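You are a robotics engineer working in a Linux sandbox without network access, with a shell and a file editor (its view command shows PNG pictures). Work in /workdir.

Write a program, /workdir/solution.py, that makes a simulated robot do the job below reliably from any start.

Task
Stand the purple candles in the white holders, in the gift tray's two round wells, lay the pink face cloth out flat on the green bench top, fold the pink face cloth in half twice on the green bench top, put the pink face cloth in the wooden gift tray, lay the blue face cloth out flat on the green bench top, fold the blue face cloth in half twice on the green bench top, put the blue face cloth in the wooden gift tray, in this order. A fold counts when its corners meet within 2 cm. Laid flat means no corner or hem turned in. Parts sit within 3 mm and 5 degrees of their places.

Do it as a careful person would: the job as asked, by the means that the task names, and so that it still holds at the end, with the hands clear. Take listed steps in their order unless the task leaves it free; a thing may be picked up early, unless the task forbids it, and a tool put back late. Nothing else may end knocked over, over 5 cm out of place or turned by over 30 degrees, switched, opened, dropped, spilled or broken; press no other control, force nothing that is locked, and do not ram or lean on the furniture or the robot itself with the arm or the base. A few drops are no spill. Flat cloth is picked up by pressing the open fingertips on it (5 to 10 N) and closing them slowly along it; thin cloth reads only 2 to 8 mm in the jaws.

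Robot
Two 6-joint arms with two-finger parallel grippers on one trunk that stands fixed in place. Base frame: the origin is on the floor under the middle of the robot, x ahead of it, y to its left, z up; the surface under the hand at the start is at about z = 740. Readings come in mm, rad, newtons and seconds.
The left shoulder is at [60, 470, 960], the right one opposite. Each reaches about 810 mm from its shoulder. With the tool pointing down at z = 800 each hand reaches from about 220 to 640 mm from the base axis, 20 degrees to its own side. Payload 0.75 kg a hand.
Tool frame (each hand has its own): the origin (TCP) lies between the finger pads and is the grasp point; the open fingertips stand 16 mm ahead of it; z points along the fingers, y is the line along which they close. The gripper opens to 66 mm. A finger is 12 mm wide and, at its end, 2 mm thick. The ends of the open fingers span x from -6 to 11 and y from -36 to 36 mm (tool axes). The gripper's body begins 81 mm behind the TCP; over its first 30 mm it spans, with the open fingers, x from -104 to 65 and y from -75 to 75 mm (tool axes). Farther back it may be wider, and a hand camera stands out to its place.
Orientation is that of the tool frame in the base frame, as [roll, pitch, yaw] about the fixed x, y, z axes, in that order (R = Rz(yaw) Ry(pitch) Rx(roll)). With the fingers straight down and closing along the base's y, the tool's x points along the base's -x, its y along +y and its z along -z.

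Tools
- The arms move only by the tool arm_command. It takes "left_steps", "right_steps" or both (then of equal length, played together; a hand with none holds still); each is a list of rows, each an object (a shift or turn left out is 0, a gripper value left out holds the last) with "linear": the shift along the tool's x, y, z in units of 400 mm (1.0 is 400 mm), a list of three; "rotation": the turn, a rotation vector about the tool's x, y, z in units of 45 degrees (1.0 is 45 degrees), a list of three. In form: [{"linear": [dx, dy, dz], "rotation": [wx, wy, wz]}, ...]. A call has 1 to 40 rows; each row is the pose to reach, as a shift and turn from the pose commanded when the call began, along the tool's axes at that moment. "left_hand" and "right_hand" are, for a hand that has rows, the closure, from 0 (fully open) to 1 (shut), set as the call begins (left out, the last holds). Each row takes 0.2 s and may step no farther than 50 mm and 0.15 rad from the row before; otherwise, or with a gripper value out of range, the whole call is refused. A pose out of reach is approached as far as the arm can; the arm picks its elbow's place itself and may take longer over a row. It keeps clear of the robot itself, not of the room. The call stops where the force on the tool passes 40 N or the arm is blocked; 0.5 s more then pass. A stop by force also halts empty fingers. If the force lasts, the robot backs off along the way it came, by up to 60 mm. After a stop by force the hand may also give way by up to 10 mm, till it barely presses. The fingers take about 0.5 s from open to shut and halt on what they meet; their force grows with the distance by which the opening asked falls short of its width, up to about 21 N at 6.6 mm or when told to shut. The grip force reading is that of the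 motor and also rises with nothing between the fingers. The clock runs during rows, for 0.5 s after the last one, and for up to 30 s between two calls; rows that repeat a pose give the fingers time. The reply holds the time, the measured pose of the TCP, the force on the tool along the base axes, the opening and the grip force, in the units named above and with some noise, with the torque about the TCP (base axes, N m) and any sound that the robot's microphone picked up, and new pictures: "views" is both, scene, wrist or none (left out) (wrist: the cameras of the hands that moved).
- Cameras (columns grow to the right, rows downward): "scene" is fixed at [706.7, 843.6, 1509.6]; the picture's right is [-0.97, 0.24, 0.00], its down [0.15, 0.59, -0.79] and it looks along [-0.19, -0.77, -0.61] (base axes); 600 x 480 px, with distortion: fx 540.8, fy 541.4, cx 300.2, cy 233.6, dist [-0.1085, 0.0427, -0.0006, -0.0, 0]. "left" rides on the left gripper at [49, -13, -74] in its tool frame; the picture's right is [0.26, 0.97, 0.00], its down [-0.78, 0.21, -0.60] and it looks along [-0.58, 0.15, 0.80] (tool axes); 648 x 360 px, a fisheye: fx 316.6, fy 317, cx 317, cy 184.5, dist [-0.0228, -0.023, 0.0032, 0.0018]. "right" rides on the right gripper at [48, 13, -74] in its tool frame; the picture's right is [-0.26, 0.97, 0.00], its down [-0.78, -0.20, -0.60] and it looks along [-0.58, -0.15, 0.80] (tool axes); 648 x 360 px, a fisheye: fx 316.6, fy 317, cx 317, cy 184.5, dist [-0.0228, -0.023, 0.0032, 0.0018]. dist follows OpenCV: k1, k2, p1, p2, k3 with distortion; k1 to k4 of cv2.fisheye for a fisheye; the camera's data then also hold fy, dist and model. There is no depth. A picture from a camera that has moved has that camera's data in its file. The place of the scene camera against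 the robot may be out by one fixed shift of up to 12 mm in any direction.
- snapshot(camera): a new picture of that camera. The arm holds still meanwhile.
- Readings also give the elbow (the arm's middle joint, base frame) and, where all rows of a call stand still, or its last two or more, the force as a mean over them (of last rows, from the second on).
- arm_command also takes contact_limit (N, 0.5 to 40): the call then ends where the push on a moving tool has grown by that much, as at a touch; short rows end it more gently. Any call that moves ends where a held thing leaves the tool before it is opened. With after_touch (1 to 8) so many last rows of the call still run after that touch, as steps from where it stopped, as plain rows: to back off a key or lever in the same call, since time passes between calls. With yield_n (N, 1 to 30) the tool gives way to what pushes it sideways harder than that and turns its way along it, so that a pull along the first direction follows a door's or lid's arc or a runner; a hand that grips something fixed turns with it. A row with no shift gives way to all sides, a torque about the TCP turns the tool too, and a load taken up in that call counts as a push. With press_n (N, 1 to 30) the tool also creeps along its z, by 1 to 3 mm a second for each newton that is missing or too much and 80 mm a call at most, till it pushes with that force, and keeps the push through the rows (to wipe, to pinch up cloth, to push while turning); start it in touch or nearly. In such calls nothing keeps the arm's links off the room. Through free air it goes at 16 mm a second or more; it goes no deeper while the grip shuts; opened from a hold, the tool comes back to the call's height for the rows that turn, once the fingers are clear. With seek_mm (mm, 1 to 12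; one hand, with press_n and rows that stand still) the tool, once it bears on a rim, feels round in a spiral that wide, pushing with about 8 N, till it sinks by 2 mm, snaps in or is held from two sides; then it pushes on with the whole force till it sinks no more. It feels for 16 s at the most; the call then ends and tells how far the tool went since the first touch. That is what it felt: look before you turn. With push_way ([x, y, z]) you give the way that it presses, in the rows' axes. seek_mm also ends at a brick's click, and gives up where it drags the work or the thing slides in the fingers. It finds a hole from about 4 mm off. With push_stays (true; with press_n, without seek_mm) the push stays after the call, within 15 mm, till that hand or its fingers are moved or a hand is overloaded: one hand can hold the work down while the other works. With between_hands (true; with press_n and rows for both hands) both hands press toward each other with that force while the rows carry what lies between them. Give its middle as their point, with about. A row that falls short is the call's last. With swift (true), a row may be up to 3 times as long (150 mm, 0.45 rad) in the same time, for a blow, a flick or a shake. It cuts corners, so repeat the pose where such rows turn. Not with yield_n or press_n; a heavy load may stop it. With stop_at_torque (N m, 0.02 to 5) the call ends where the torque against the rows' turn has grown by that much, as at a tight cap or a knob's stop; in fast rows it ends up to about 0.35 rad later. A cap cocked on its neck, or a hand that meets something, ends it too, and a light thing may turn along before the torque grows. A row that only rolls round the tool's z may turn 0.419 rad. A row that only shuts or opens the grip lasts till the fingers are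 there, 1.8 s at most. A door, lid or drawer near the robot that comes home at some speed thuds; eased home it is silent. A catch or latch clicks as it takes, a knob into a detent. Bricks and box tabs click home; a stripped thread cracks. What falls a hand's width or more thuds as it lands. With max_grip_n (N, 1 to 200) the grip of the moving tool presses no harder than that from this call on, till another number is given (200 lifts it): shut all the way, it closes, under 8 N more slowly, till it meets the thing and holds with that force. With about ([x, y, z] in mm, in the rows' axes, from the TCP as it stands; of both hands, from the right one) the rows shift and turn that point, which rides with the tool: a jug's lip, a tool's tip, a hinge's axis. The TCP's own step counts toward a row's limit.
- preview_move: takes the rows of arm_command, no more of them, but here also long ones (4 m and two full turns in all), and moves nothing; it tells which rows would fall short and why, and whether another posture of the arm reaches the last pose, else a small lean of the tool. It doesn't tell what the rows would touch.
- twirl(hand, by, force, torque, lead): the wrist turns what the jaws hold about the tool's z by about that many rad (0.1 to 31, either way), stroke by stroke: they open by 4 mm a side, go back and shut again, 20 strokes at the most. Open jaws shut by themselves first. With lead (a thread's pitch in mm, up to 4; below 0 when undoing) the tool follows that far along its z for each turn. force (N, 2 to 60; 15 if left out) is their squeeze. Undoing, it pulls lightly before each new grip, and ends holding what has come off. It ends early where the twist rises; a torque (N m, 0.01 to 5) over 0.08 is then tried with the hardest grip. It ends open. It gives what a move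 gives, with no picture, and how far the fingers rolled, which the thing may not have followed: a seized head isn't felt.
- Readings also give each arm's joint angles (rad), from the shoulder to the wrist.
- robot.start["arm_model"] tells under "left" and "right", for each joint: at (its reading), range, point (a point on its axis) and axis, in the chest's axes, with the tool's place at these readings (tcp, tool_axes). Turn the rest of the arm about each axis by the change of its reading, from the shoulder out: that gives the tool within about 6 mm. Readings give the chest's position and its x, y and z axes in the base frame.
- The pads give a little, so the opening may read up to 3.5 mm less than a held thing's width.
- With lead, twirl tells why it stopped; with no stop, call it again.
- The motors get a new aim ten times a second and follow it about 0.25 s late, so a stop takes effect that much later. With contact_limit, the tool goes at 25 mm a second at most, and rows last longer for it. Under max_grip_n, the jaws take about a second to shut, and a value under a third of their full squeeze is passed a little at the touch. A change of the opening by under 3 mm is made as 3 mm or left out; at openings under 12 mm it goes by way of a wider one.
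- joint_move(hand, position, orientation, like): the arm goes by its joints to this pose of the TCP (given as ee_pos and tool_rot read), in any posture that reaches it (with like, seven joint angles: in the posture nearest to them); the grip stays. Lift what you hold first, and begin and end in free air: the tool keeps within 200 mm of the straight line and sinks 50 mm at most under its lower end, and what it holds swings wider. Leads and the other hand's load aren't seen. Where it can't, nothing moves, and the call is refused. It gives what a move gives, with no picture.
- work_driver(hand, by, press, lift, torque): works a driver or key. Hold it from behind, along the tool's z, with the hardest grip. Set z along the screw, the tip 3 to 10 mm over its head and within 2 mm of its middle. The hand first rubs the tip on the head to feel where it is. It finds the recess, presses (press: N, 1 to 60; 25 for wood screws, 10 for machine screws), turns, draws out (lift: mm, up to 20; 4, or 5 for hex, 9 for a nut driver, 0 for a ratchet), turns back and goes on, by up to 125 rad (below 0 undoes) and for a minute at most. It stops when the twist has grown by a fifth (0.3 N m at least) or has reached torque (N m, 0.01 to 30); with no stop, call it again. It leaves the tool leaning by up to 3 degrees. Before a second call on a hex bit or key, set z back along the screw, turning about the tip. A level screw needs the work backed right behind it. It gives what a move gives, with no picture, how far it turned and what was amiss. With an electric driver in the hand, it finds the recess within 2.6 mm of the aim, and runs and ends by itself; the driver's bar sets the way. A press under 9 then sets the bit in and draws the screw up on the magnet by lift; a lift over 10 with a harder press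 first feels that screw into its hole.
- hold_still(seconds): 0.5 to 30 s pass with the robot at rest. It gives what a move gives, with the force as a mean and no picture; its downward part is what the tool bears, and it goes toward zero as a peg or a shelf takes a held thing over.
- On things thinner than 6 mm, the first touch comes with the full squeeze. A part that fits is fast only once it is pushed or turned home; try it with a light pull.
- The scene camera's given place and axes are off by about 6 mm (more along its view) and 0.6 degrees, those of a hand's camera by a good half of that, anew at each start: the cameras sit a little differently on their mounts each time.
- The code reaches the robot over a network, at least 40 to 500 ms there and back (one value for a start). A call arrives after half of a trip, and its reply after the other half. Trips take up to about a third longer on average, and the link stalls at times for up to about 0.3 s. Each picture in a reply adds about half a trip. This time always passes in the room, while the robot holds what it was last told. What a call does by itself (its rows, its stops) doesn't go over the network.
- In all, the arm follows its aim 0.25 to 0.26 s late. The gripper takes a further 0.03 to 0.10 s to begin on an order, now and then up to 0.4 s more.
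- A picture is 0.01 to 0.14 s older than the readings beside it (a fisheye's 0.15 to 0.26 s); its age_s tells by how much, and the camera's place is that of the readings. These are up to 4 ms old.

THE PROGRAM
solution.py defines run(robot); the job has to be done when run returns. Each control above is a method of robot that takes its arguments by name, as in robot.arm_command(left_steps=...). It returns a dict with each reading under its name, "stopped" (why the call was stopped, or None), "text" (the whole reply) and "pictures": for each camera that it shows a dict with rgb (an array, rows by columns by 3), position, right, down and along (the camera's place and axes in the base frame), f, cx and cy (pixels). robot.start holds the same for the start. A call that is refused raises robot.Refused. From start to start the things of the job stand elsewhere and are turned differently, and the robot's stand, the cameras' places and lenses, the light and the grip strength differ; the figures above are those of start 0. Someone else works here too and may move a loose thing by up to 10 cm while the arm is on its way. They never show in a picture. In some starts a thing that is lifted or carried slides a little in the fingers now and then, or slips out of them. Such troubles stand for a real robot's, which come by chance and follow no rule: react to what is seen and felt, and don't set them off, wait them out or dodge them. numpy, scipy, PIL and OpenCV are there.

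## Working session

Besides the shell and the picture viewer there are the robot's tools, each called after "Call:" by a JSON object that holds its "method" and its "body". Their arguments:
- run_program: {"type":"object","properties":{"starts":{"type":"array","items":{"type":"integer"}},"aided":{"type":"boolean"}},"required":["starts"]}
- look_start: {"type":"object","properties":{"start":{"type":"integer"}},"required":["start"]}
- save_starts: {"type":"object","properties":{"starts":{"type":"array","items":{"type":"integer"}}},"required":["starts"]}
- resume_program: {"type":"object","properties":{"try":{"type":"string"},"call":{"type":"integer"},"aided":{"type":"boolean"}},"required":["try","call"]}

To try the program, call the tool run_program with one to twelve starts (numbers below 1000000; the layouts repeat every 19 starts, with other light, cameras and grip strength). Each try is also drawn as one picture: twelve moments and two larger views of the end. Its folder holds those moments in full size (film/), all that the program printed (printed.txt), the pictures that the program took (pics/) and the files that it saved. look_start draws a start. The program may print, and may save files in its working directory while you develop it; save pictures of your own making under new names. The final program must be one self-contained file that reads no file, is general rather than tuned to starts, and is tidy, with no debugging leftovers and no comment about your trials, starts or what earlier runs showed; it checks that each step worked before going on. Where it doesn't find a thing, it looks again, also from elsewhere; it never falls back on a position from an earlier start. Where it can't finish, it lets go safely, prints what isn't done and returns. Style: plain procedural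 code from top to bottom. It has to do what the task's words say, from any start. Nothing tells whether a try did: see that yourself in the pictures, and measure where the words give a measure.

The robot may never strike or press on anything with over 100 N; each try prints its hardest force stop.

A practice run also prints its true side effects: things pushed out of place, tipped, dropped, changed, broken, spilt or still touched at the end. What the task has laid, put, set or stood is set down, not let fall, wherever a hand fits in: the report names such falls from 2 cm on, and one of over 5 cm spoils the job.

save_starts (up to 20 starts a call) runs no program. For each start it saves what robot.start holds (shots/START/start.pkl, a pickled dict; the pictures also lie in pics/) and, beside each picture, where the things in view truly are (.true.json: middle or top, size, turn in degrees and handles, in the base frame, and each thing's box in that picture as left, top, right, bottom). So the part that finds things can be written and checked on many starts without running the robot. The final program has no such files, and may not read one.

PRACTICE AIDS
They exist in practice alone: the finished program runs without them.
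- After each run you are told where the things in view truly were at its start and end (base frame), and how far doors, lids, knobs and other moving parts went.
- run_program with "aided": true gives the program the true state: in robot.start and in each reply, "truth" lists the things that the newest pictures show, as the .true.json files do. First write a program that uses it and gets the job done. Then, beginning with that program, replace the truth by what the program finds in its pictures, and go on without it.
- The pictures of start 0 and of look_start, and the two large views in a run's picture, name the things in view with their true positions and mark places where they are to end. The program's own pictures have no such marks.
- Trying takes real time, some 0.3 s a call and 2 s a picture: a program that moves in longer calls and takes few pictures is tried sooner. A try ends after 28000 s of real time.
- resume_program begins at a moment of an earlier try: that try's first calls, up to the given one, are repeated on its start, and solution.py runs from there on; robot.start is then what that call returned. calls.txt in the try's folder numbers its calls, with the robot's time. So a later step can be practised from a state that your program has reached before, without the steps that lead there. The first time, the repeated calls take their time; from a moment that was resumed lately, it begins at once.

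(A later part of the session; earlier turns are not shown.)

```bash
cd /workdir; ./build.sh dev/x4.py; cat src/p0_head.py src/p1_motion.py
```

```text
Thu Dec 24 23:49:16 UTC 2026
"""Pack the gift tray: stand the candles in their holders in the wells, then flatten, fold and pack both face cloths.

Lengths are in mm and angles in rad. A pose is [x, y, z, yaw, lean_x, lean_y]: the TCP, the turn about the vertical
(0: the fingers close along y and the camera looks along x) and the lean of the fingers away from straight down.
"""
import itertools

import cv2
import numpy as np
from scipy.ndimage import maximum_filter1d
from scipy.optimize import least_squares
from scipy.spatial.transform import Rotation

HANDS = ('left', 'right')
SIDE = {'left': 1.0, 'right': -1.0}
TABLE = 740.0
UP = np.array([0.0, 0.0, 1.0])
FINGERTIP = np.array([3.0, 0.0, 16.0])   # middle between the fingertips, tool frame
OPEN = 66.0
WRIST_TO_TCP = 200.0
PLAY = np.array([3.3, 11.5, 0.0, 8.0, 3.0, 3.5, 3.0]) / 1000   # how far a joint's aim must lead it against friction
ARM, REACH = 605.0, 585.0                # shoulder to wrist: stretched out, and with a reserve
LOWEST_UPPER_ARM = 0.19
STAND_FRONT = 170.0
HULL = np.array([[x, y * sign, z] for sign in (-1, 1) for x, y, z in   # outermost points of a hand, tool frame
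                 [(85, 25, -85), (80, 25, -115), (-104, 25, -90), (0, 75, -85), (35, 35, -200), (-35, 35, -200)]], float)

BENCH_HALF = np.array([350.0, 425.0])
TRAY_HALF = np.array([200.0, 90.0])      # tray frame: x from the wells' end to the far end, z from the bench top
TRAY_WALL, TRAY_HEIGHT, TRAY_FLOOR = 7.0, 34.0, 5.0
BLOCK_END, BLOCK_HEIGHT = -130.0, 24.0
WELLS, WELL_RADIUS = np.array([[-165.2, -41.6], [-165.2, 41.6]]), 25.3
PARTS = {'holder': {'radius': 24.3, 'height': 48.0, 'grip': 25.0},
         'candle': {'radius': 19.3, 'height': 62.0, 'grip': 21.0}}
HOLDER_BORE, HOLDER_FLOOR = 20.3, 5.0

CLOTH, LAYER = 257.0, 5.5                # a face cloth's side and thickness
THIN = 3.6                               # a single layer reads less than this in the jaws
SPOTS = {'pink': 106.0, 'blue': -40.0}   # where along the tray each cloth is to lie
FAR_LOOK, NEAR_LOOK = (115.0, 0.0, 40), (45.0, 15.0, 16)   # distance back, distance past the place, how far to search
MOVES = 20                               # the most moves spent on one cloth

BENCH_GREEN = np.array([-0.21, 0.0, -0.21])   # logarithms of its red, green and blue, against its green
HUES = {'pink': (-14, 30, 0.10), 'purple': (38, 85, 0.20), 'blue': (105, 165, 0.16),
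        'green': (180, 255, 0.13), 'wood': (-85, -38, 0.12)}

rig = {}      # the robot and, for each hand, its readings and its calibration
world = {}    # what has been found on the bench


class GiveUp(Exception):
    """A step could not be finished."""


# ---------------------------------------------------------------- geometry

def turn(vector):
    return Rotation.from_rotvec(vector).as_matrix()


def rotation_vector(matrix):
    return Rotation.from_matrix(matrix).as_rotvec()


def heading(angle):
    return np.array([np.cos(angle), np.sin(angle)])


def bearing(vector):
    return np.arctan2(vector[1], vector[0])


def wrap(angle):
    return (angle + np.pi) % (2 * np.pi) - np.pi


def length(vector):
    return np.linalg.norm(vector, axis=-1)


def unit(vector):
    return vector / (np.linalg.norm(vector, axis=-1, keepdims=True) + 1e-9)


def turned(vector, angle):
    return turn(UP * angle)[:2, :2] @ vector


def leaning(lean):
    return turn([lean[1], -lean[0], 0.0])


def tool_axes(pose):
    return leaning(pose[4:]) @ turn(UP * pose[3]) @ np.diag([-1.0, 1.0, -1.0])


def yaw_and_lean(axes):
    lean = unit(axes[:2, 2]) * np.arccos(np.clip(-axes[2, 2], -1.0, 1.0))
    return bearing(-(leaning(-lean) @ axes)[:, 0]), lean


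def wrist_offset(hand, position, axes):
    return position - WRIST_TO_TCP * axes[:, 2] - rig[hand]['shoulder']


def arm_plane(hand, position, axes):
    return turn(UP * bearing(wrist_offset(hand, position, axes)))


def as_read(hand, pose):
    """The position and axes that the readings show when the hand truly has this pose."""
    position, axes = pose[:3] - rig[hand]['shift'], tool_axes(pose)
    return position, turn(-arm_plane(hand, position, axes) @ rig[hand]['tilt']) @ axes


def in_reach(hand, pose):
    wrist = wrist_offset(hand, *as_read(hand, pose))
    upper_arm = np.arcsin(wrist[2] / length(wrist)) + np.arccos(min(1.0, length(wrist) / ARM))
    return length(wrist) <= REACH and upper_arm >= LOWEST_UPPER_ARM


def arm_bearing(hand, xy):
    return bearing(xy[:2] - rig[hand]['shoulder'][:2])


def pose_at(hand, tip, yaw, lean=(0.0, 0.0)):
    """The pose with the fingertips at tip; the yaw is taken within the wrist's range."""
    middle = arm_bearing(hand, np.asarray(tip, float))
    pose = np.r_[tip, middle + wrap(yaw - middle), lean]
    pose[:3] -= tool_axes(pose) @ FINGERTIP
    return pose


def rolled_pose(hand, tip, yaw, lean, roll):
    """A pose that leans forward about the closing line, and is then rolled (a lean vector) as a whole."""
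    return pose_at(hand, tip, *yaw_and_lean(leaning(roll) @ tool_axes(np.r_[tip, yaw, lean * heading(yaw)])))


def reaching(hand, tip, yaw, lean=(0.0, 0.0)):
    """The pose at this lean, or leaning as much farther away from the shoulder as the reach needs."""
    outward = heading(arm_bearing(hand, np.asarray(tip, float)))
    for angle in np.arange(0.0, 1.2, 0.035):
        pose = pose_at(hand, tip, yaw, lean + angle * outward)
        if in_reach(hand, pose):
            break
    return pose


def tip_of(pose):
    return pose[:3] + tool_axes(pose) @ FINGERTIP


def shifted(pose, shift):
    return pose + np.r_[shift, 0.0, 0.0, 0.0]


def backed(pose, distance):
    return shifted(pose, -distance * tool_axes(pose)[:, 2])


# ---------------------------------------------------------------- readings and moves

def update_pose(hand):
    """Turn a hand's readings into its true pose, by its calibration."""
    arm = rig[hand]
    axes = turn(arm_plane(hand, arm['read_at'], arm['read_axes']) @ arm['tilt']) @ arm['read_axes']
    yaw, lean = yaw_and_lean(axes)
    middle = arm_bearing(hand, arm['read_at'])
    arm['axes'] = axes
    arm['pose'] = np.r_[arm['read_at'] + arm['shift'], middle + wrap(yaw - middle), lean]


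def take_readings(reply):
    for hand in HANDS:
        if hand + '_ee_pos' in reply:
            arm = rig[hand]
            arm['read_at'] = np.array(reply[hand + '_ee_pos'], float)
            arm['read_axes'] = Rotation.from_euler('xyz', reply[hand + '_tool_rot']).as_matrix()
            arm['angles'], arm['width'] = np.array(reply[hand + '_joint angles']), reply[hand + '_width']
            update_pose(hand)
    return reply


def set_up(robot):
    rig.clear()
    world.clear()
    rig.update(robot=robot, scene_shift=np.zeros(3), scene_turn=np.eye(3), cast={})
    for hand in HANDS:
        model = robot.start['arm_model'][hand]
        rig[hand] = {'model': model, 'shoulder': np.add(robot.start['chest position'], model['point'][1]),
                     'tilt': np.zeros(3), 'shift': np.zeros(3), 'mount': np.zeros(3), 'lead': np.zeros(7)}
    take_readings(robot.hold_still(seconds=0.5))
    for hand in HANDS:
        rig[hand]['sent_axes'] = rig[hand]['read_axes']


def jacobian(hand, angles):
    """The TCP's shift and turn for a turn of each joint."""
    model = rig[hand]['model']
    points, axes = np.array(model['point'] + [model['tcp']], float), np.array(model['axis'], float)
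    for joint, change in enumerate(angles - model['at']):
        rotation = turn(axes[joint] * change)
        points[joint:] = points[joint] + (points[joint:] - points[joint]) @ rotation.T
        axes[joint:] = axes[joint:] @ rotation.T
    return np.vstack([np.cross(axes, points[-1] - points[:-1]).T, axes.T])


def rows_through(hand, poses):
    """The rows that take the hand through true poses, with the aims leading the joints the way they turn."""
    arm, rows = rig[hand], []
    angles, lead, wanted, sent = arm['angles'], arm['lead'], arm['lead'], arm['sent_axes']
    weight = np.array([1.0, 1.0, 1.0, 200.0, 200.0, 200.0])
    for before, pose in zip([arm['pose']] + poses, poses):
        rates = jacobian(hand, angles)
        step = np.r_[pose[:3] - before[:3], rotation_vector(tool_axes(pose) @ tool_axes(before).T)]
        change = np.linalg.lstsq(rates * weight[:, None], step * weight, rcond=0.02)[0]
        angles, wanted = angles + change, np.clip(wanted + 8.0 * change, -PLAY, PLAY)
        lead = lead + np.clip(wanted - lead, -PLAY, PLAY)
        extra = rates @ (lead - arm['lead'])
        position, axes = as_read(hand, pose)
        axes = turn(extra[3:]) @ axes
        rows.append({'linear': (sent.T @ (position + extra[:3] - arm['read_at']) / 400.0).tolist(),
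                     'rotation': (rotation_vector(sent.T @ axes @ arm['read_axes'].T @ sent) / (np.pi / 4)).tolist()})
    arm['lead'] = lead
    return rows


def send(rows, grip, options):
    """One arm_command; grip is the opening, for all hands that have rows or by hand."""
    for hand in rows:
        options[hand + '_steps'] = rows[hand]
        opening = grip.get(hand) if isinstance(grip, dict) else grip
        if opening is not None:
            options[hand + '_hand'] = float(np.clip(1.0 - opening / OPEN, 0.0, 1.0))
    reply = take_readings(rig['robot'].arm_command(**options))
    for hand in rows:
        arm = rig[hand]
        arm['sent_axes'] = arm['sent_axes'] @ turn(np.array(rows[hand][-1]['rotation']) * np.pi / 4)
        if 'measured' in (reply['stopped'] or '') or length(rotation_vector(arm['sent_axes'].T @ arm['read_axes'])) > 0.12:
            arm['sent_axes'], arm['lead'] = arm['read_axes'], np.zeros(7)
    return reply


def move(paths, speed=190.0, grip=None, rest=0, views=None, **options):
    """Move hands together through lists of poses of equal length; speed (mm/s) may be given for each leg."""
    hands = list(paths)
    legs = np.array([[rig[hand]['pose']] + list(paths[hand]) for hand in hands]).transpose(1, 0, 2)
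    speeds = np.broadcast_to(speed, len(legs) - 1)
    steps = []
    for start, end, leg_speed in zip(legs, legs[1:], speeds):
        swing = np.abs(end[:, 3] - start[:, 3]) + length(end[:, 4:] - start[:, 4:])
        count = int(np.ceil(max(length(end[:, :3] - start[:, :3]).max() / (0.2 * leg_speed), swing.max() / 0.12, 1)))
        steps += [start + (end - start) * k / count for k in range(1, count + 1)]
    steps += [steps[-1]] * max(rest, 2 - len(steps))
    for first in range(0, len(steps), 40):
        part = steps[first:first + 40]
        rows = {hand: rows_through(hand, [step[k] for step in part]) for k, hand in enumerate(hands)}
        last = {'views': views} if views and first + 40 >= len(steps) else {}
        reply = send(rows, grip, {**options, **last})
        if reply['stopped']:
            break
    return reply


def go(hand, *poses, **options):
    return move({hand: poses}, **options)


def stay(hands, rows=2, grip=None, **options):
    """Keep the commanded poses while the fingers move or the tool presses."""
    still = [{'linear': [0.0, 0.0, 0.0], 'rotation': [0.0, 0.0, 0.0]}] * rows
    return send({hand: still for hand in hands}, grip, options)


def raised(hand, height):
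    """The hand's present pose with the fingertips at least this high over the bench."""
    pose = rig[hand]['pose']
    tip = tip_of(pose)
    return pose if tip[2] >= TABLE + height else reaching(hand, at_height(tip[:2], height), pose[3], pose[4:])


def parking_pose(hand):
    """Turned in along the stand, where the arm hides nothing of the bench."""
    yaw = -1.25 * SIDE[hand]
    return pose_at(hand, at_height(rig[hand]['shoulder'][:2] + 200.0 * heading(yaw), 250.0), yaw)


def park(hands=HANDS, views=None):
    """Lift the hands and take them out of the scene camera's way."""
    def away():
        return [hand for hand in hands if length(rig[hand]['pose'][:3] - parking_pose(hand)[:3]) > 45.0]

    reply = move({hand: [raised(hand, 130.0), parking_pose(hand)] for hand in away() or hands[:1]}, views=views)
    for height in (130.0, 60.0):
        for hand in away():
            reply = go(hand, raised(hand, height), parking_pose(hand), views=views)
    return reply
```

```bash
cd /workdir; cat src/p5_cloth.py
```

```text
# ---------------------------------------------------------------- taking hold of cloth

def hull_of(pose):
    return pose[:3] + HULL @ tool_axes(pose).T


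def can_take(hand, pose):
    """Whether the hand reaches a pose, clear of its stand, the tray, the candles and what stands beside the bench."""
    points = hull_of(pose)
    local = to_tray(points)
    least = np.select([points[:, 0] < STAND_FRONT + 16.0, length(local[:, None, :2] - WELLS).min(axis=1) < 50.0,
                       np.all(np.abs(local[:, :2]) < TRAY_HALF + 12.0, axis=1),
                       np.abs(points[:, 1] - world['bench'][:, 1].mean()) > np.ptp(world['bench'][:, 1]) / 2 + 45.0],
                      [135.0, 88.0, TRAY_HEIGHT + 8.0, 80.0], 15.0)
    return np.all(local[:, 2] > least) and abs(pose[3] - arm_bearing(hand, pose)) < 2.6 and in_reach(hand, pose)


def clears_arm(pose, other, other_pose):
    """Whether a hand in this pose keeps away from the other arm."""
    arm = rig[other]['shoulder'] + np.linspace(0.0, 0.85, 12)[:, None] * wrist_offset(other, other_pose[:3], tool_axes(other_pose))
    return length(hull_of(pose)[:, None, :2] - arm[:, :2]).min() > 110.0


def holding(hands):
    return all(0.4 < rig[hand]['width'] < 22.0 for hand in hands)


def carry(stations, **options):
    """Take cloth through stations, each a pose by hand; None if it slipped or the hands were held up."""
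    reply = move({hand: [station[hand] for station in stations] for hand in stations[0]}, **options)
    arrived = all(length(rig[hand]['pose'][:3] - pose[:3]) < 45.0 for hand, pose in stations[-1].items())
    if not (arrived and holding(stations[0])): dbg('CARRY FAILED', arrived, [rig[h]['width'] for h in stations[0]])
    return reply if arrived and holding(stations[0]) else None


def pressing(hands, force):
    way = np.mean([rig[hand]['sent_axes'].T @ -UP for hand in hands], axis=0)
    return {'press_n': force, 'push_way': way.tolist()}


def correct_height(hand, error):
    rig[hand]['shift'] = rig[hand]['shift'] - UP * np.clip(error, -5.0, 5.0)
    update_pose(hand)


def let_go_of_cloth(hands, opening=40.0):
    stay(hands, 2, grip=opening)
    move({hand: [raised(hand, 60.0)] for hand in hands})


def look_at_holds(name, holds, poses, look):
    """Bring the hands, turned as in poses, over their holds and correct these; gives the hands that don't see theirs."""
    back, past, search = look
    paths = {}
    for hand, pose in poses.items():
        view = backed(shifted(pose, at_height(holds[hand]['place'] + past * heading(pose[3]), 0.0) - tip_of(pose)), back)
        view = reaching(hand, tip_of(view), view[3], view[4:])
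        paths[hand] = [raised(hand, 130.0), shifted(view, UP * 25.0), view] if look == FAR_LOOK else [view]
    reply = move(paths, speed=200.0 if look == FAR_LOOK else 140.0, grip=30.0, rest=2, views='wrist')
    return [hand for hand in holds if not sight_hold(picture(hand, reply), name, holds[hand], search)]


def pinch_ways(hand, hold, swings, wanted_lean):
    """The cost, the lean and the pose of each way in which a hand can pinch a hold across its first side."""
    (along, inward), ways = hold['sides'][0], []
    tip = at_height(hold['place'] + hold['inset'] * along + 8.0 * inward, 0.0)
    for swing, lean in itertools.product(swings, np.arange(-0.6, 0.86, 0.06)):
        pose = rolled_pose(hand, tip, bearing(along) + swing, lean, 0.08 * inward)
        if in_reach(hand, backed(pose, 100.0)) and can_take(hand, shifted(pose, UP * -4.0)):
            ways.append((abs(np.sin(swing)) + abs(lean - wanted_lean), lean, pose))
    return ways


def hand_extent(lean):
    """How far a hand stands out from its fingertips in the direction in which it faces."""
    return max(104.0 * np.cos(lean) - 100.0 * np.sin(lean), 50.0 - 216.0 * np.sin(lean))


def pinch_poses(holds):
    """The best poses for one hand or for both to pinch their holds, or None."""
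    if len(holds) == 1:
        (hand, hold), = holds.items()
        ways = [way for choice in (hold, other_side(hold))
                for way in pinch_ways(hand, choice, (0.0, 0.5, -0.5, np.pi, np.pi + 0.5, np.pi - 0.5), 0.0)]
        return {hand: min(ways, key=lambda way: way[0])[2]} if ways else None
    spacing = length(holds['left']['place'] - holds['right']['place']) - sum(hold['inset'] for hold in holds.values())
    ways = itertools.product(*(pinch_ways(hand, holds[hand], (0.0, 0.25, -0.25, 0.5, -0.5), 0.24) for hand in HANDS))
    for left, right in sorted(ways, key=lambda pair: pair[0][0] + pair[1][0]):
        if (hand_extent(left[1]) + hand_extent(right[1]) + 20.0 < spacing
                and clears_arm(left[2], 'right', right[2]) and clears_arm(right[2], 'left', left[2])):
            return {'left': left[2], 'right': right[2]}
    return None


def touch_down(poses, opening, force):
    """Press the open fingertips on the bench or the cloth; gives the height of each hand's lower fingertip."""
    hands = list(poses)
    move({hand: [raised(hand, 32.0)] + [shifted(pose, UP * height) for height in (28.0, 11.0, 0.0)]
          for hand, pose in poses.items()}, speed=[120.0, 140.0, 100.0, 40.0], grip=opening)
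    stay(hands, 6, **pressing(hands, force))
    return {hand: tip_of(rig[hand]['pose'])[2] - abs(rig[hand]['axes'][2, 1]) * opening / 2 - TABLE for hand in hands}


def pinch(poses):
    """Pinch up cloth; gives the hands that come away empty."""
    hands, heights = list(poses), touch_down(poses, 40.0, 6.5)
    stay(hands, 4, grip=0.0, **pressing(hands, 6.5))
    for hand in hands: dbg('pinched', hand, poses[hand], 'z %.1f' % heights[hand], tip_of(rig[hand]['pose']) - tip_of(poses[hand]), 'B', 'W', rig[hand]['width'])
    empty = [hand for hand in hands if not holding([hand])]
    for hand in hands:
        if 0.4 < rig[hand]['width'] < THIN:
            correct_height(hand, 0.6 * (heights[hand] - 2.0))
    if empty:
        let_go_of_cloth(hands)
    return empty


def take_holds(name, holds, doubts):
    """Close in on holds by the hands' cameras and pinch them; False, with the places noted as doubtful, if that fails."""
    places, poses = {hand: hold['place'] for hand, hold in holds.items()}, pinch_poses(holds)
    for look in (FAR_LOOK, NEAR_LOOK):
        unseen = look_at_holds(name, holds, poses, look)
        poses = pinch_poses(holds)
        if unseen or poses is None:
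            dbg('NOT SIGHTED' if poses else 'NO POSES')
            doubts += [(places[hand], 0.3 if unseen or len(holds) == 1 else 0.55) for hand in unseen or holds]
            return False
    empty = pinch(poses)
    doubts += [(places[hand], 0.6) for hand in empty]
    return not empty


def scoop(hand, name, corner, lean, steps):
    """Grip all layers of a folded cloth's side edge by a near corner; False if the hand comes away empty.

    Each step tells how far the lower finger has slid under the edge, and how far inward and above it the upper one is.
    """
    inward, forward = corner['sides'][0]
    view = {hand: rolled_pose(hand, at_height(corner['place'], 0.0), bearing(forward), lean, 0.45 * inward)}
    if any(look_at_holds(name, {hand: corner}, view, look) for look in (FAR_LOOK, NEAR_LOOK)):
        return False
    edge = edge_hold(corner['place'] + corner['inset'] * forward, (forward, inward))

    def jaws(under, gap, rise, lift=0.0):
        tip = at_height(edge['place'] + (under + gap / 2) * inward, lift + rise / 2)
        return rolled_pose(hand, tip, bearing(forward), lean, np.arctan2(rise, gap) * inward), np.hypot(gap, rise)

    if look_at_holds(name, {hand: edge}, {hand: jaws(*steps[0])[0]}, NEAR_LOOK):
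        return False
    pose, opening = jaws(*steps[0])
    lowest = touch_down({hand: pose}, opening, V['force'])[hand]
    correct_height(hand, lowest)
    for step in steps[1:]:
        pose, opening = jaws(*step)
        go(hand, pose, speed=25.0, grip=opening, rest=1, **pressing([hand], V['force']))
    stay([hand], 4 if V['grip'] > 100 else 6, grip=0.0, max_grip_n=V['grip'], **pressing([hand], V['force']))
    dbg('scooped', hand, 'z %.1f depth %.1f' % (lowest, (tip_of(rig[hand]['pose'])[:2] - edge['place']) @ inward), 'W', rig[hand]['width'], 'lean %.2f' % lean)
    return holding([hand])


# ---------------------------------------------------------------- laying a cloth out flat

def work_line():
    """The y of a flat cloth's middle: beside the tray, far enough from it for the cameras to see its edge."""
    gap = 46.0 if world['eye'][1] < world['tray'][1] else 36.0
    return max(world['tray'][1] + TRAY_HALF[1] + gap + CLOTH / 2, -40.0)


def drag_out(hand):
    """Let the cloth hang from one hand and draw it out along the bench; gives the doubt about the place let go."""
    start, thin = max(world['tray'][1] + TRAY_HALF[1] + 55.0, -45.0), rig[hand]['width'] < THIN
    end = min(start + 355.0, world['bench'][1, 1] - 40.0) if hand == 'left' else start + 150.0
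    pose = rig[hand]['pose']
    lifted = [raised(hand, 190.0 if pose[1] > start - 100.0 else 340.0), reaching(hand, at_height([385.0, start + 60.0], 375.0), 0.0)]
    drawn = [reaching(hand, at_height([385.0, y], height), 0.0)
             for y, height in ((start, 360.0), ((start + end) / 2, 185.0), (end, 10.0))]
    if carry([{hand: pose} for pose in lifted], speed=200.0):
        carry([{hand: pose} for pose in drawn], speed=170.0)
    let_go_of_cloth([hand], 50.0)
    return [(rig[hand]['pose'][:2], 0.65 if thin else 0.45)]


def facing_pair(middle, height, spacing):
    """Poses of both hands that hold a hem across the robot's front."""
    lean = next(lean for lean in np.arange(0.25 if height > 100.0 else 0.15, 1.5, 0.05) if 2 * hand_extent(lean) + 20.0 < spacing)
    return {hand: reaching(hand, at_height(middle + [0.0, SIDE[hand] * spacing / 2], height),
                           -SIDE[hand] * np.pi / 2, np.array([0.0, -SIDE[hand] * lean])) for hand in HANDS}


def lay_down(holds):
    """Let the cloth hang between both hands and lay it down toward the robot; gives the doubts about the places let go."""
    full, corners = CLOTH - 35.0, [SIDE[hand] for hand in HANDS if holds[hand]['inset'] > 0.0]
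    gap, near = length(tip_of(rig['left']['pose']) - tip_of(rig['right']['pose'])), 304.0
    trust = {hand: 0.6 if rig[hand]['width'] < THIN else 0.35 for hand in HANDS}
    spacing = min(full, gap + (15.0 if len(corners) == 2 else 3.0))
    across = work_line() + sum(corners) * (full - spacing) / 2
    across = next((y for y in across + np.arange(0.0, 150.0, 10.0)
                   if can_take('right', facing_pair(np.array([near, y]), 6.0, spacing)['right'])), across + 150.0)
    top = 280.0 if len(corners) == 2 else 340.0
    start, hung = {hand: raised(hand, 50.0) for hand in HANDS}, facing_pair(np.array([470.0, across]), top, spacing)
    stations = [start]
    for share in (0.25, 0.5, 0.75):
        poses = {hand: start[hand] + share * (hung[hand] - start[hand]) for hand in HANDS}
        line = tip_of(poses['left']) - tip_of(poses['right'])
        stations.append({hand: shifted(poses[hand], SIDE[hand] * unit(line) * (gap - length(line)) / 2) for hand in HANDS})
    way = [facing_pair(np.array([x, across]), height, spacing)
           for x, height in ((610.0, top), (470.0, 160.0), (near + 37.0, 40.0), (near, 6.0))]
    if not (carry(stations + [hung], speed=170.0) and carry(way[:1], rest=1) and carry(way[1:], speed=150.0)):
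        return free_hands()
    let_go_of_cloth(HANDS)
    return [(rig[hand]['pose'][:2], trust[hand]) for hand in HANDS]


def free_hands():
    """After a move that went wrong: lay down what still hangs from a hand, and open both."""
    high = [hand for hand in HANDS if holding([hand]) and tip_of(rig[hand]['pose'])[2] > TABLE + 45.0]
    shut = [hand for hand in HANDS if rig[hand]['width'] < 22.0 and hand not in high[:1]]
    if shut:
        let_go_of_cloth(shut)
    if not high:
        return []
    park([hand for hand in HANDS if hand != high[0]])
    return drag_out(high[0])


def hem_holds(outline, corners):
    """Pairs of holds along a stretch of the outline that begins at a corner, each with its merit."""
    pairs = []
    for first, second in itertools.permutations(corners, 2):
        line = second['place'] - first['place']
        facing = min(first['sides'][0][0] @ unit(line), -second['sides'][1][0] @ unit(line))
        if 0.75 * CLOTH < length(line) < CLOTH + 18.0 and facing > 0.8:
            pairs.append((1.5 * first['merit'] * second['merit'] * facing, first, other_side(second)))
    for corner, way in itertools.product(corners, (1, -1)):
        run = straight_run(outline, corner['index'], way)
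        span = min(length(run[-1] - corner['place']) - 18.0, CLOTH - 20.0)
        if span > 135.0:
            index = np.abs(length(run - corner['place']) - span).argmin()
            point = edge_hold(run[index], side_of(run[index - 20] - run[index], -way))
            pairs.append((0.9 * corner['merit'] * span / CLOTH, corner if way == 1 else other_side(corner), point))
    return pairs


def spread_out(name, outline, both_hands, doubts):
    """One move toward a flat cloth: lay it down by a hem if both hands can take one, else draw it out by a corner."""
    corners = outline_corners(outline)
    for corner in corners:
        corner['merit'] *= np.prod([trust for place, trust in doubts if length(corner['place'] - place) < 38.0])
        corner['merit'] *= 1.0 if on_bench(corner['place'], -20.0) else 0.3
    options = [(merit, dict(zip(HANDS, holds))) for merit, *pair in hem_holds(outline, corners) if both_hands
               for holds in (pair, pair[::-1]) if merit > 0.33
               and unit(holds[0]['place'] - holds[1]['place'])[1] > -0.35]
    options.sort(key=lambda option: -option[0] - 0.01 * unit(option[1]['left']['place'] - option[1]['right']['place'])[1])
    toward_camera = unit(world['eye'][:2] - outline.mean(axis=0))
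    corners.sort(key=lambda corner: -corner['merit'] * (1.0 + 0.3 * unit(corner['place'] - outline.mean(axis=0)) @ toward_camera))
    options += [(corner['merit'], {hand: corner}) for hand in HANDS for corner in corners]
    for merit, holds in options:
        if pinch_poses(holds):
            dbg('PLAN', '%.2f' % merit, {h: (x['place'], x['inset']) for h, x in holds.items()})
            if take_holds(name, holds, doubts):
                doubts[:] = lay_down(holds) if len(holds) == 2 else drag_out(*holds)
            return len(holds)
    raise GiveUp('the %s face cloth is out of reach' % name)


def make_room(name, pic):
    """Draw a cloth that waits its turn out of the place where the other one is spread; False if there is no need."""
    outline = cloth_outline(pic, name)
    if outline is None:
        return False
    inside = np.minimum(575.0 - outline[:, 0], work_line() + CLOTH / 2 + 30.0 - outline[:, 1])
    index = inside.argmax()
    holds = {'left': edge_hold(outline[index], side_of(outline[(index + 6) % len(outline)] - outline[index - 6], 1))}
    if inside[index] < 0.0 or not pinch_poses(holds):
        return False
    dbg('MAKE ROOM', outline[index], inside[index])
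    if take_holds(name, holds, []):
        goal = np.array([640.0, world['bench'][1, 1] - 90.0])
        carry([{'left': pose} for pose in (raised('left', 120.0), *(reaching('left', at_height(goal, height), 0.0) for height in (120.0, 35.0)))])
        let_go_of_cloth(['left'])
    return True


# ---------------------------------------------------------------- folding and packing

def far_corners(shape):
    return {hand: corner_of(shape, 1, SIDE[hand], 17.0) for hand in HANDS}


def fold_once(name, shape):
    """Bring the far corners onto the near ones with both hands; False if that went wrong.

    Drawing the cloth taut first tells how much of it went into the fingers. The upper half is laid a little to the
    right, as the second fold takes up more of the lower half.
    """
    holds, (forward, left) = far_corners(shape), shape['axes']
    if not take_holds(name, holds, []):
        return False
    tell(name, 'pinched')
    goals = {hand: corner_of(shape, -1, SIDE[hand], hold['inset']) for hand, hold in holds.items()}
    taut = {hand: reaching(hand, at_height(tip_of(rig[hand]['pose'])[:2] + 18.0 * forward, 9.0), rig[hand]['pose'][3],
                           rig[hand]['pose'][4:]) for hand in HANDS}
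    if carry([taut], speed=60.0) is None:
        return False
    starts = {hand: rig[hand]['pose'] for hand in HANDS}
    tell(name, 'taut'); dbg('taut tips', [tip_of(p) for p in starts.values()], 'insets', [round(g['inset']) for g in goals.values()])
    for hand, goal in goals.items():
        goal['place'] += holds[hand]['place'] - far_corners(shape)[hand]['place'] + 38.0 * forward

    def station(share, height, twist=0.0, aside=0.0):
        poses = {}
        for hand, goal in goals.items():
            start, tip, along = starts[hand], tip_of(starts[hand])[:2], goal['sides'][0][0]
            gathered = np.clip(CLOTH - (tip - goal['place']) @ forward, 8.0, 42.0)
            end = goal['place'] + (goal['inset'] + V['slack'] * (aside > 0)) * along + (gathered - 1.5 + 3.5 * SIDE[hand]) * forward - aside * left
            yaw = start[3] + min(1.0, 2 * share) * wrap(bearing(along) - start[3])
            poses[hand] = reaching(hand, at_height(tip * (1 - share) + end * share, height), yaw - SIDE[hand] * twist,
                                   start[4:] * (1 - share) + (0.1 + V['slack'] / 80) * heading(yaw) * share)
        return poses

    arc = [(0.06, 38.0), (0.25, 82.0), (0.5, 98.0, 0.1), (0.7, 86.0, 0.25), (0.83, 62.0, 0.35)]
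    reply = carry([station(*step) for step in arc], speed=120.0, rest=2, views='wrist')
    if reply is None:
        return False
    for hand, goal in goals.items():
        sight_hold(picture(hand, reply), name, goal, 26, 0.2)
    tell(name, 'arc'); dbg('goals', [g['place'] for g in goals.values()], 'gathered', [round(CLOTH - (tip_of(starts[h])[:2] - g['place']) @ forward) for h, g in goals.items()])
    if carry([station(0.96, 28.0, 0.0, 6.0), station(1.0, 13.0, 0.0, 6.0)], speed=60.0, rest=1) is None:
        return False
    tell(name, 'down')
    let_go_of_cloth(HANDS, 30.0)
    return True


def fold_again(name, shape):
    """Draw the strip to the left and turn its left half over like a page; False if that went wrong."""
    hand, lean, held = 'left', 0.15, corner_of(shape, -1, 1, 38.0)
    V['force'] = 5.5; V['grip'] = 200.0
    if not scoop(hand, name, held, lean, [(-9.0, 45.0, 6.5)]):
        return False
    tip, span, inset = tip_of(rig[hand]['pose'])[:2], CLOTH - 33.0, held['inset']

    def page(place, height, roll, axis, twist=0.0):
        yaw = bearing(axis) - np.pi / 2 - twist
        return {hand: rolled_pose(hand, at_height(place, height), yaw, lean - 0.5 * twist, roll * axis)}

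    nearest = next(y for y in np.arange(0.0, 400.0, 5.0)
                   if in_reach(hand, page([tip[0], y], 25.0, 0.5, np.array([0.0, 1.0]))[hand]))
    start, axis = np.array([tip[0], max(nearest + span - 15.0, world['tray'][1] + 215.0 + span, tip[1] + 25.0)]), heading(np.pi / 2 - 0.07)
    reply = carry([{hand: shifted(rig[hand]['pose'], UP * 14.0)}, page(start, 20.0, -0.45, axis)], speed=120.0, rest=1, views='scene')
    if reply is None:
        return False
    start, forward = tip_of(rig[hand]['pose'])[:2], turned(axis, -np.pi / 2)
    corner = {'place': start - span * axis - inset * forward, 'sides': [(forward, axis), (axis, forward)], 'inset': inset}
    seen = sight_hold(picture('scene', reply), name, corner, 35, 0.2)
    tell(name, 'dragged')
    dbg('tail', corner['place'], seen, 'W', rig[hand]['width'], 'tip', tip_of(rig[hand]['pose']))

    def station(share, height, roll, twist=0.0):
        line = start - corner['place']
        axis = turned(unit(line), np.arcsin(inset / length(line)))
        end = corner['place'] + inset * turned(axis, -np.pi / 2) + 30.0 * axis
        return page(start + share * (end - start), height, roll, axis, twist)

    arc = [(0.06, 42.0, -0.3), (0.25, 78.0, -0.1), (0.5, 92.0, 0.2, 0.1), (0.66, 84.0, 0.35, 0.2), (0.8, 66.0, 0.4, 0.3)]
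    reply = carry([station(*step) for step in arc], speed=120.0, rest=2, views='wrist')
    if reply is None:
        return False
    seen = sight_hold(picture(hand, reply), name, corner, 22, 0.2)
    if carry([station(0.94, 46.0, 0.45), station(1.0, 36.0, 0.45)], speed=60.0, rest=1) is None:
        return False
    dbg('fold 2 at', tip_of(rig[hand]['pose']), 'W', rig[hand]['width'], 'edge', corner['place'], seen)
    stay([hand], 2, grip=58.0)
    go(hand, station(1.08, 60.0, 0.4)[hand], station(1.1, 90.0, 0.3)[hand], speed=80.0)
    return True


def put_in_tray(name, shape, trial=False):
    """Carry the folded cloth by its open edge and lay it in the tray; False if it didn't get there."""
    hand, corner, (forward, inward) = 'right', corner_of(shape, -1, -1, 42.0), shape['axes']
    steps, hang, k = SCOOPS[V['s3']], V['hang'], V['down']
    last = -76.0 + steps[0][0] + steps[0][1]
    way = [(last + 100.0 * k, 165.0, hang), (last + 95.0 * k, 117.0, hang), (last + 50.0 * k, 72.0, (hang + 0.6) / 2), (last + 16.0 * k, 38.0, 0.6), (last, 22.0, 0.6)]
    rise = [(12.0 * V['up'], 22.0, 0.75), (50.0 * V['up'], 68.0, (hang + 0.7) / 2), (95.0 * V['up'], 117.0, hang), (95.0 * V['up'], 165.0, hang)]
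    yaw = 0.0 if trial else world['tray'][2]

    def station(across, height, roll, lean):
        tip = from_tray([SPOTS[name] - shape['sides'][0] / 2 + corner['inset'], across, height])
        if trial:
            tip = np.array([335.0, max(5.0, world['tray'][1] + 205.0) + 66.0 + across, TABLE + height - 5.0])
        return rolled_pose(hand, tip, yaw, lean, roll * heading(yaw + np.pi / 2))

    def lifted(inside, height, roll, lean):
        tip = at_height(corner['place'] + corner['inset'] * forward + inside * inward, height)
        return rolled_pose(hand, tip, bearing(forward), lean, roll * inward)

    def reaches(lean):
        poses = [lifted(30.0, 10.0, 0.37, lean)] + [lifted(45.0 + d, h, r, lean) for d, h, r in rise] + [station(*step, lean) for step in way]
        return all(in_reach(hand, pose) for pose in poses)

    lean = next(filter(reaches, np.arange(-0.2, 0.7, 0.05)), 0.7)
    V['force'] = 6.0; V['grip'] = V['grip3']
    if not scoop(hand, name, corner, lean, steps):
        return False
    tell(name, 'scooped')
    inside = (tip_of(rig[hand]['pose'])[:2] - corner['place']) @ inward
    up = [{hand: lifted(inside + d, h, r, lean)} for d, h, r in rise]
    if not carry(up[:2], speed=80.0, rest=2, views='wrist'):
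        return False
    dbg('lifted W', rig[hand]['width']); tell(name, 'lifted')
    if not carry(up[2:] + [{hand: station(*way[0], lean)}], speed=120.0, rest=2):
        return False
    if not carry([{hand: station(*step, lean)} for step in way[1:]], speed=80.0, rest=1, views='wrist'):
        return False
    tell(name, 'laid')
    stay([hand], 2, grip=34.0, max_grip_n=200.0)
    go(hand, station(last - 22.0, 48.0, 0.55, lean), station(last - 38.0, 100.0, 0.4, lean), speed=80.0)
    return not trial


def take_out(name, shape):
    """Pinch the uppermost corner of a cloth in the tray and draw the cloth out on the bench again."""
    kind = int(RNG[0].integers(3))
    tip = at_height(corner_of(shape, -1, -1, 0.0)['place'] + np.array([(30.0, 42.0), (20.0, 30.0), (60.0, 60.0)][kind]) @ shape['axes'], 18.0)
    touch_down({'right': reaching('right', tip, world['tray'][2] + (np.pi / 2 if kind == 1 else 0.0))}, 62.0, 7.0)
    stay(['right'], 7, grip=0.0, max_grip_n=7.0, **pressing(['right'], 7.0))
    stay(['right'], 2, grip=0.0, max_grip_n=200.0)
    dbg('take out', kind, 'W', rig['right']['width'])
    return drag_out('right') if holding(['right']) else free_hands()


def has_shape(shape, folds):
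    """Whether the outline is that of a cloth that lies flat (0 folds) or is neatly folded once or twice."""
    wanted = np.array([[CLOTH, CLOTH], [CLOTH / 2 + 3.0, CLOTH + 4.0], [CLOTH / 2 + 6.0, CLOTH / 2 + 5.0]])[folds]
    return np.abs(shape['sides'] - wanted).max() < 16.0 and shape['misfit'] < (17.0, 19.0, 24.0)[folds]
```

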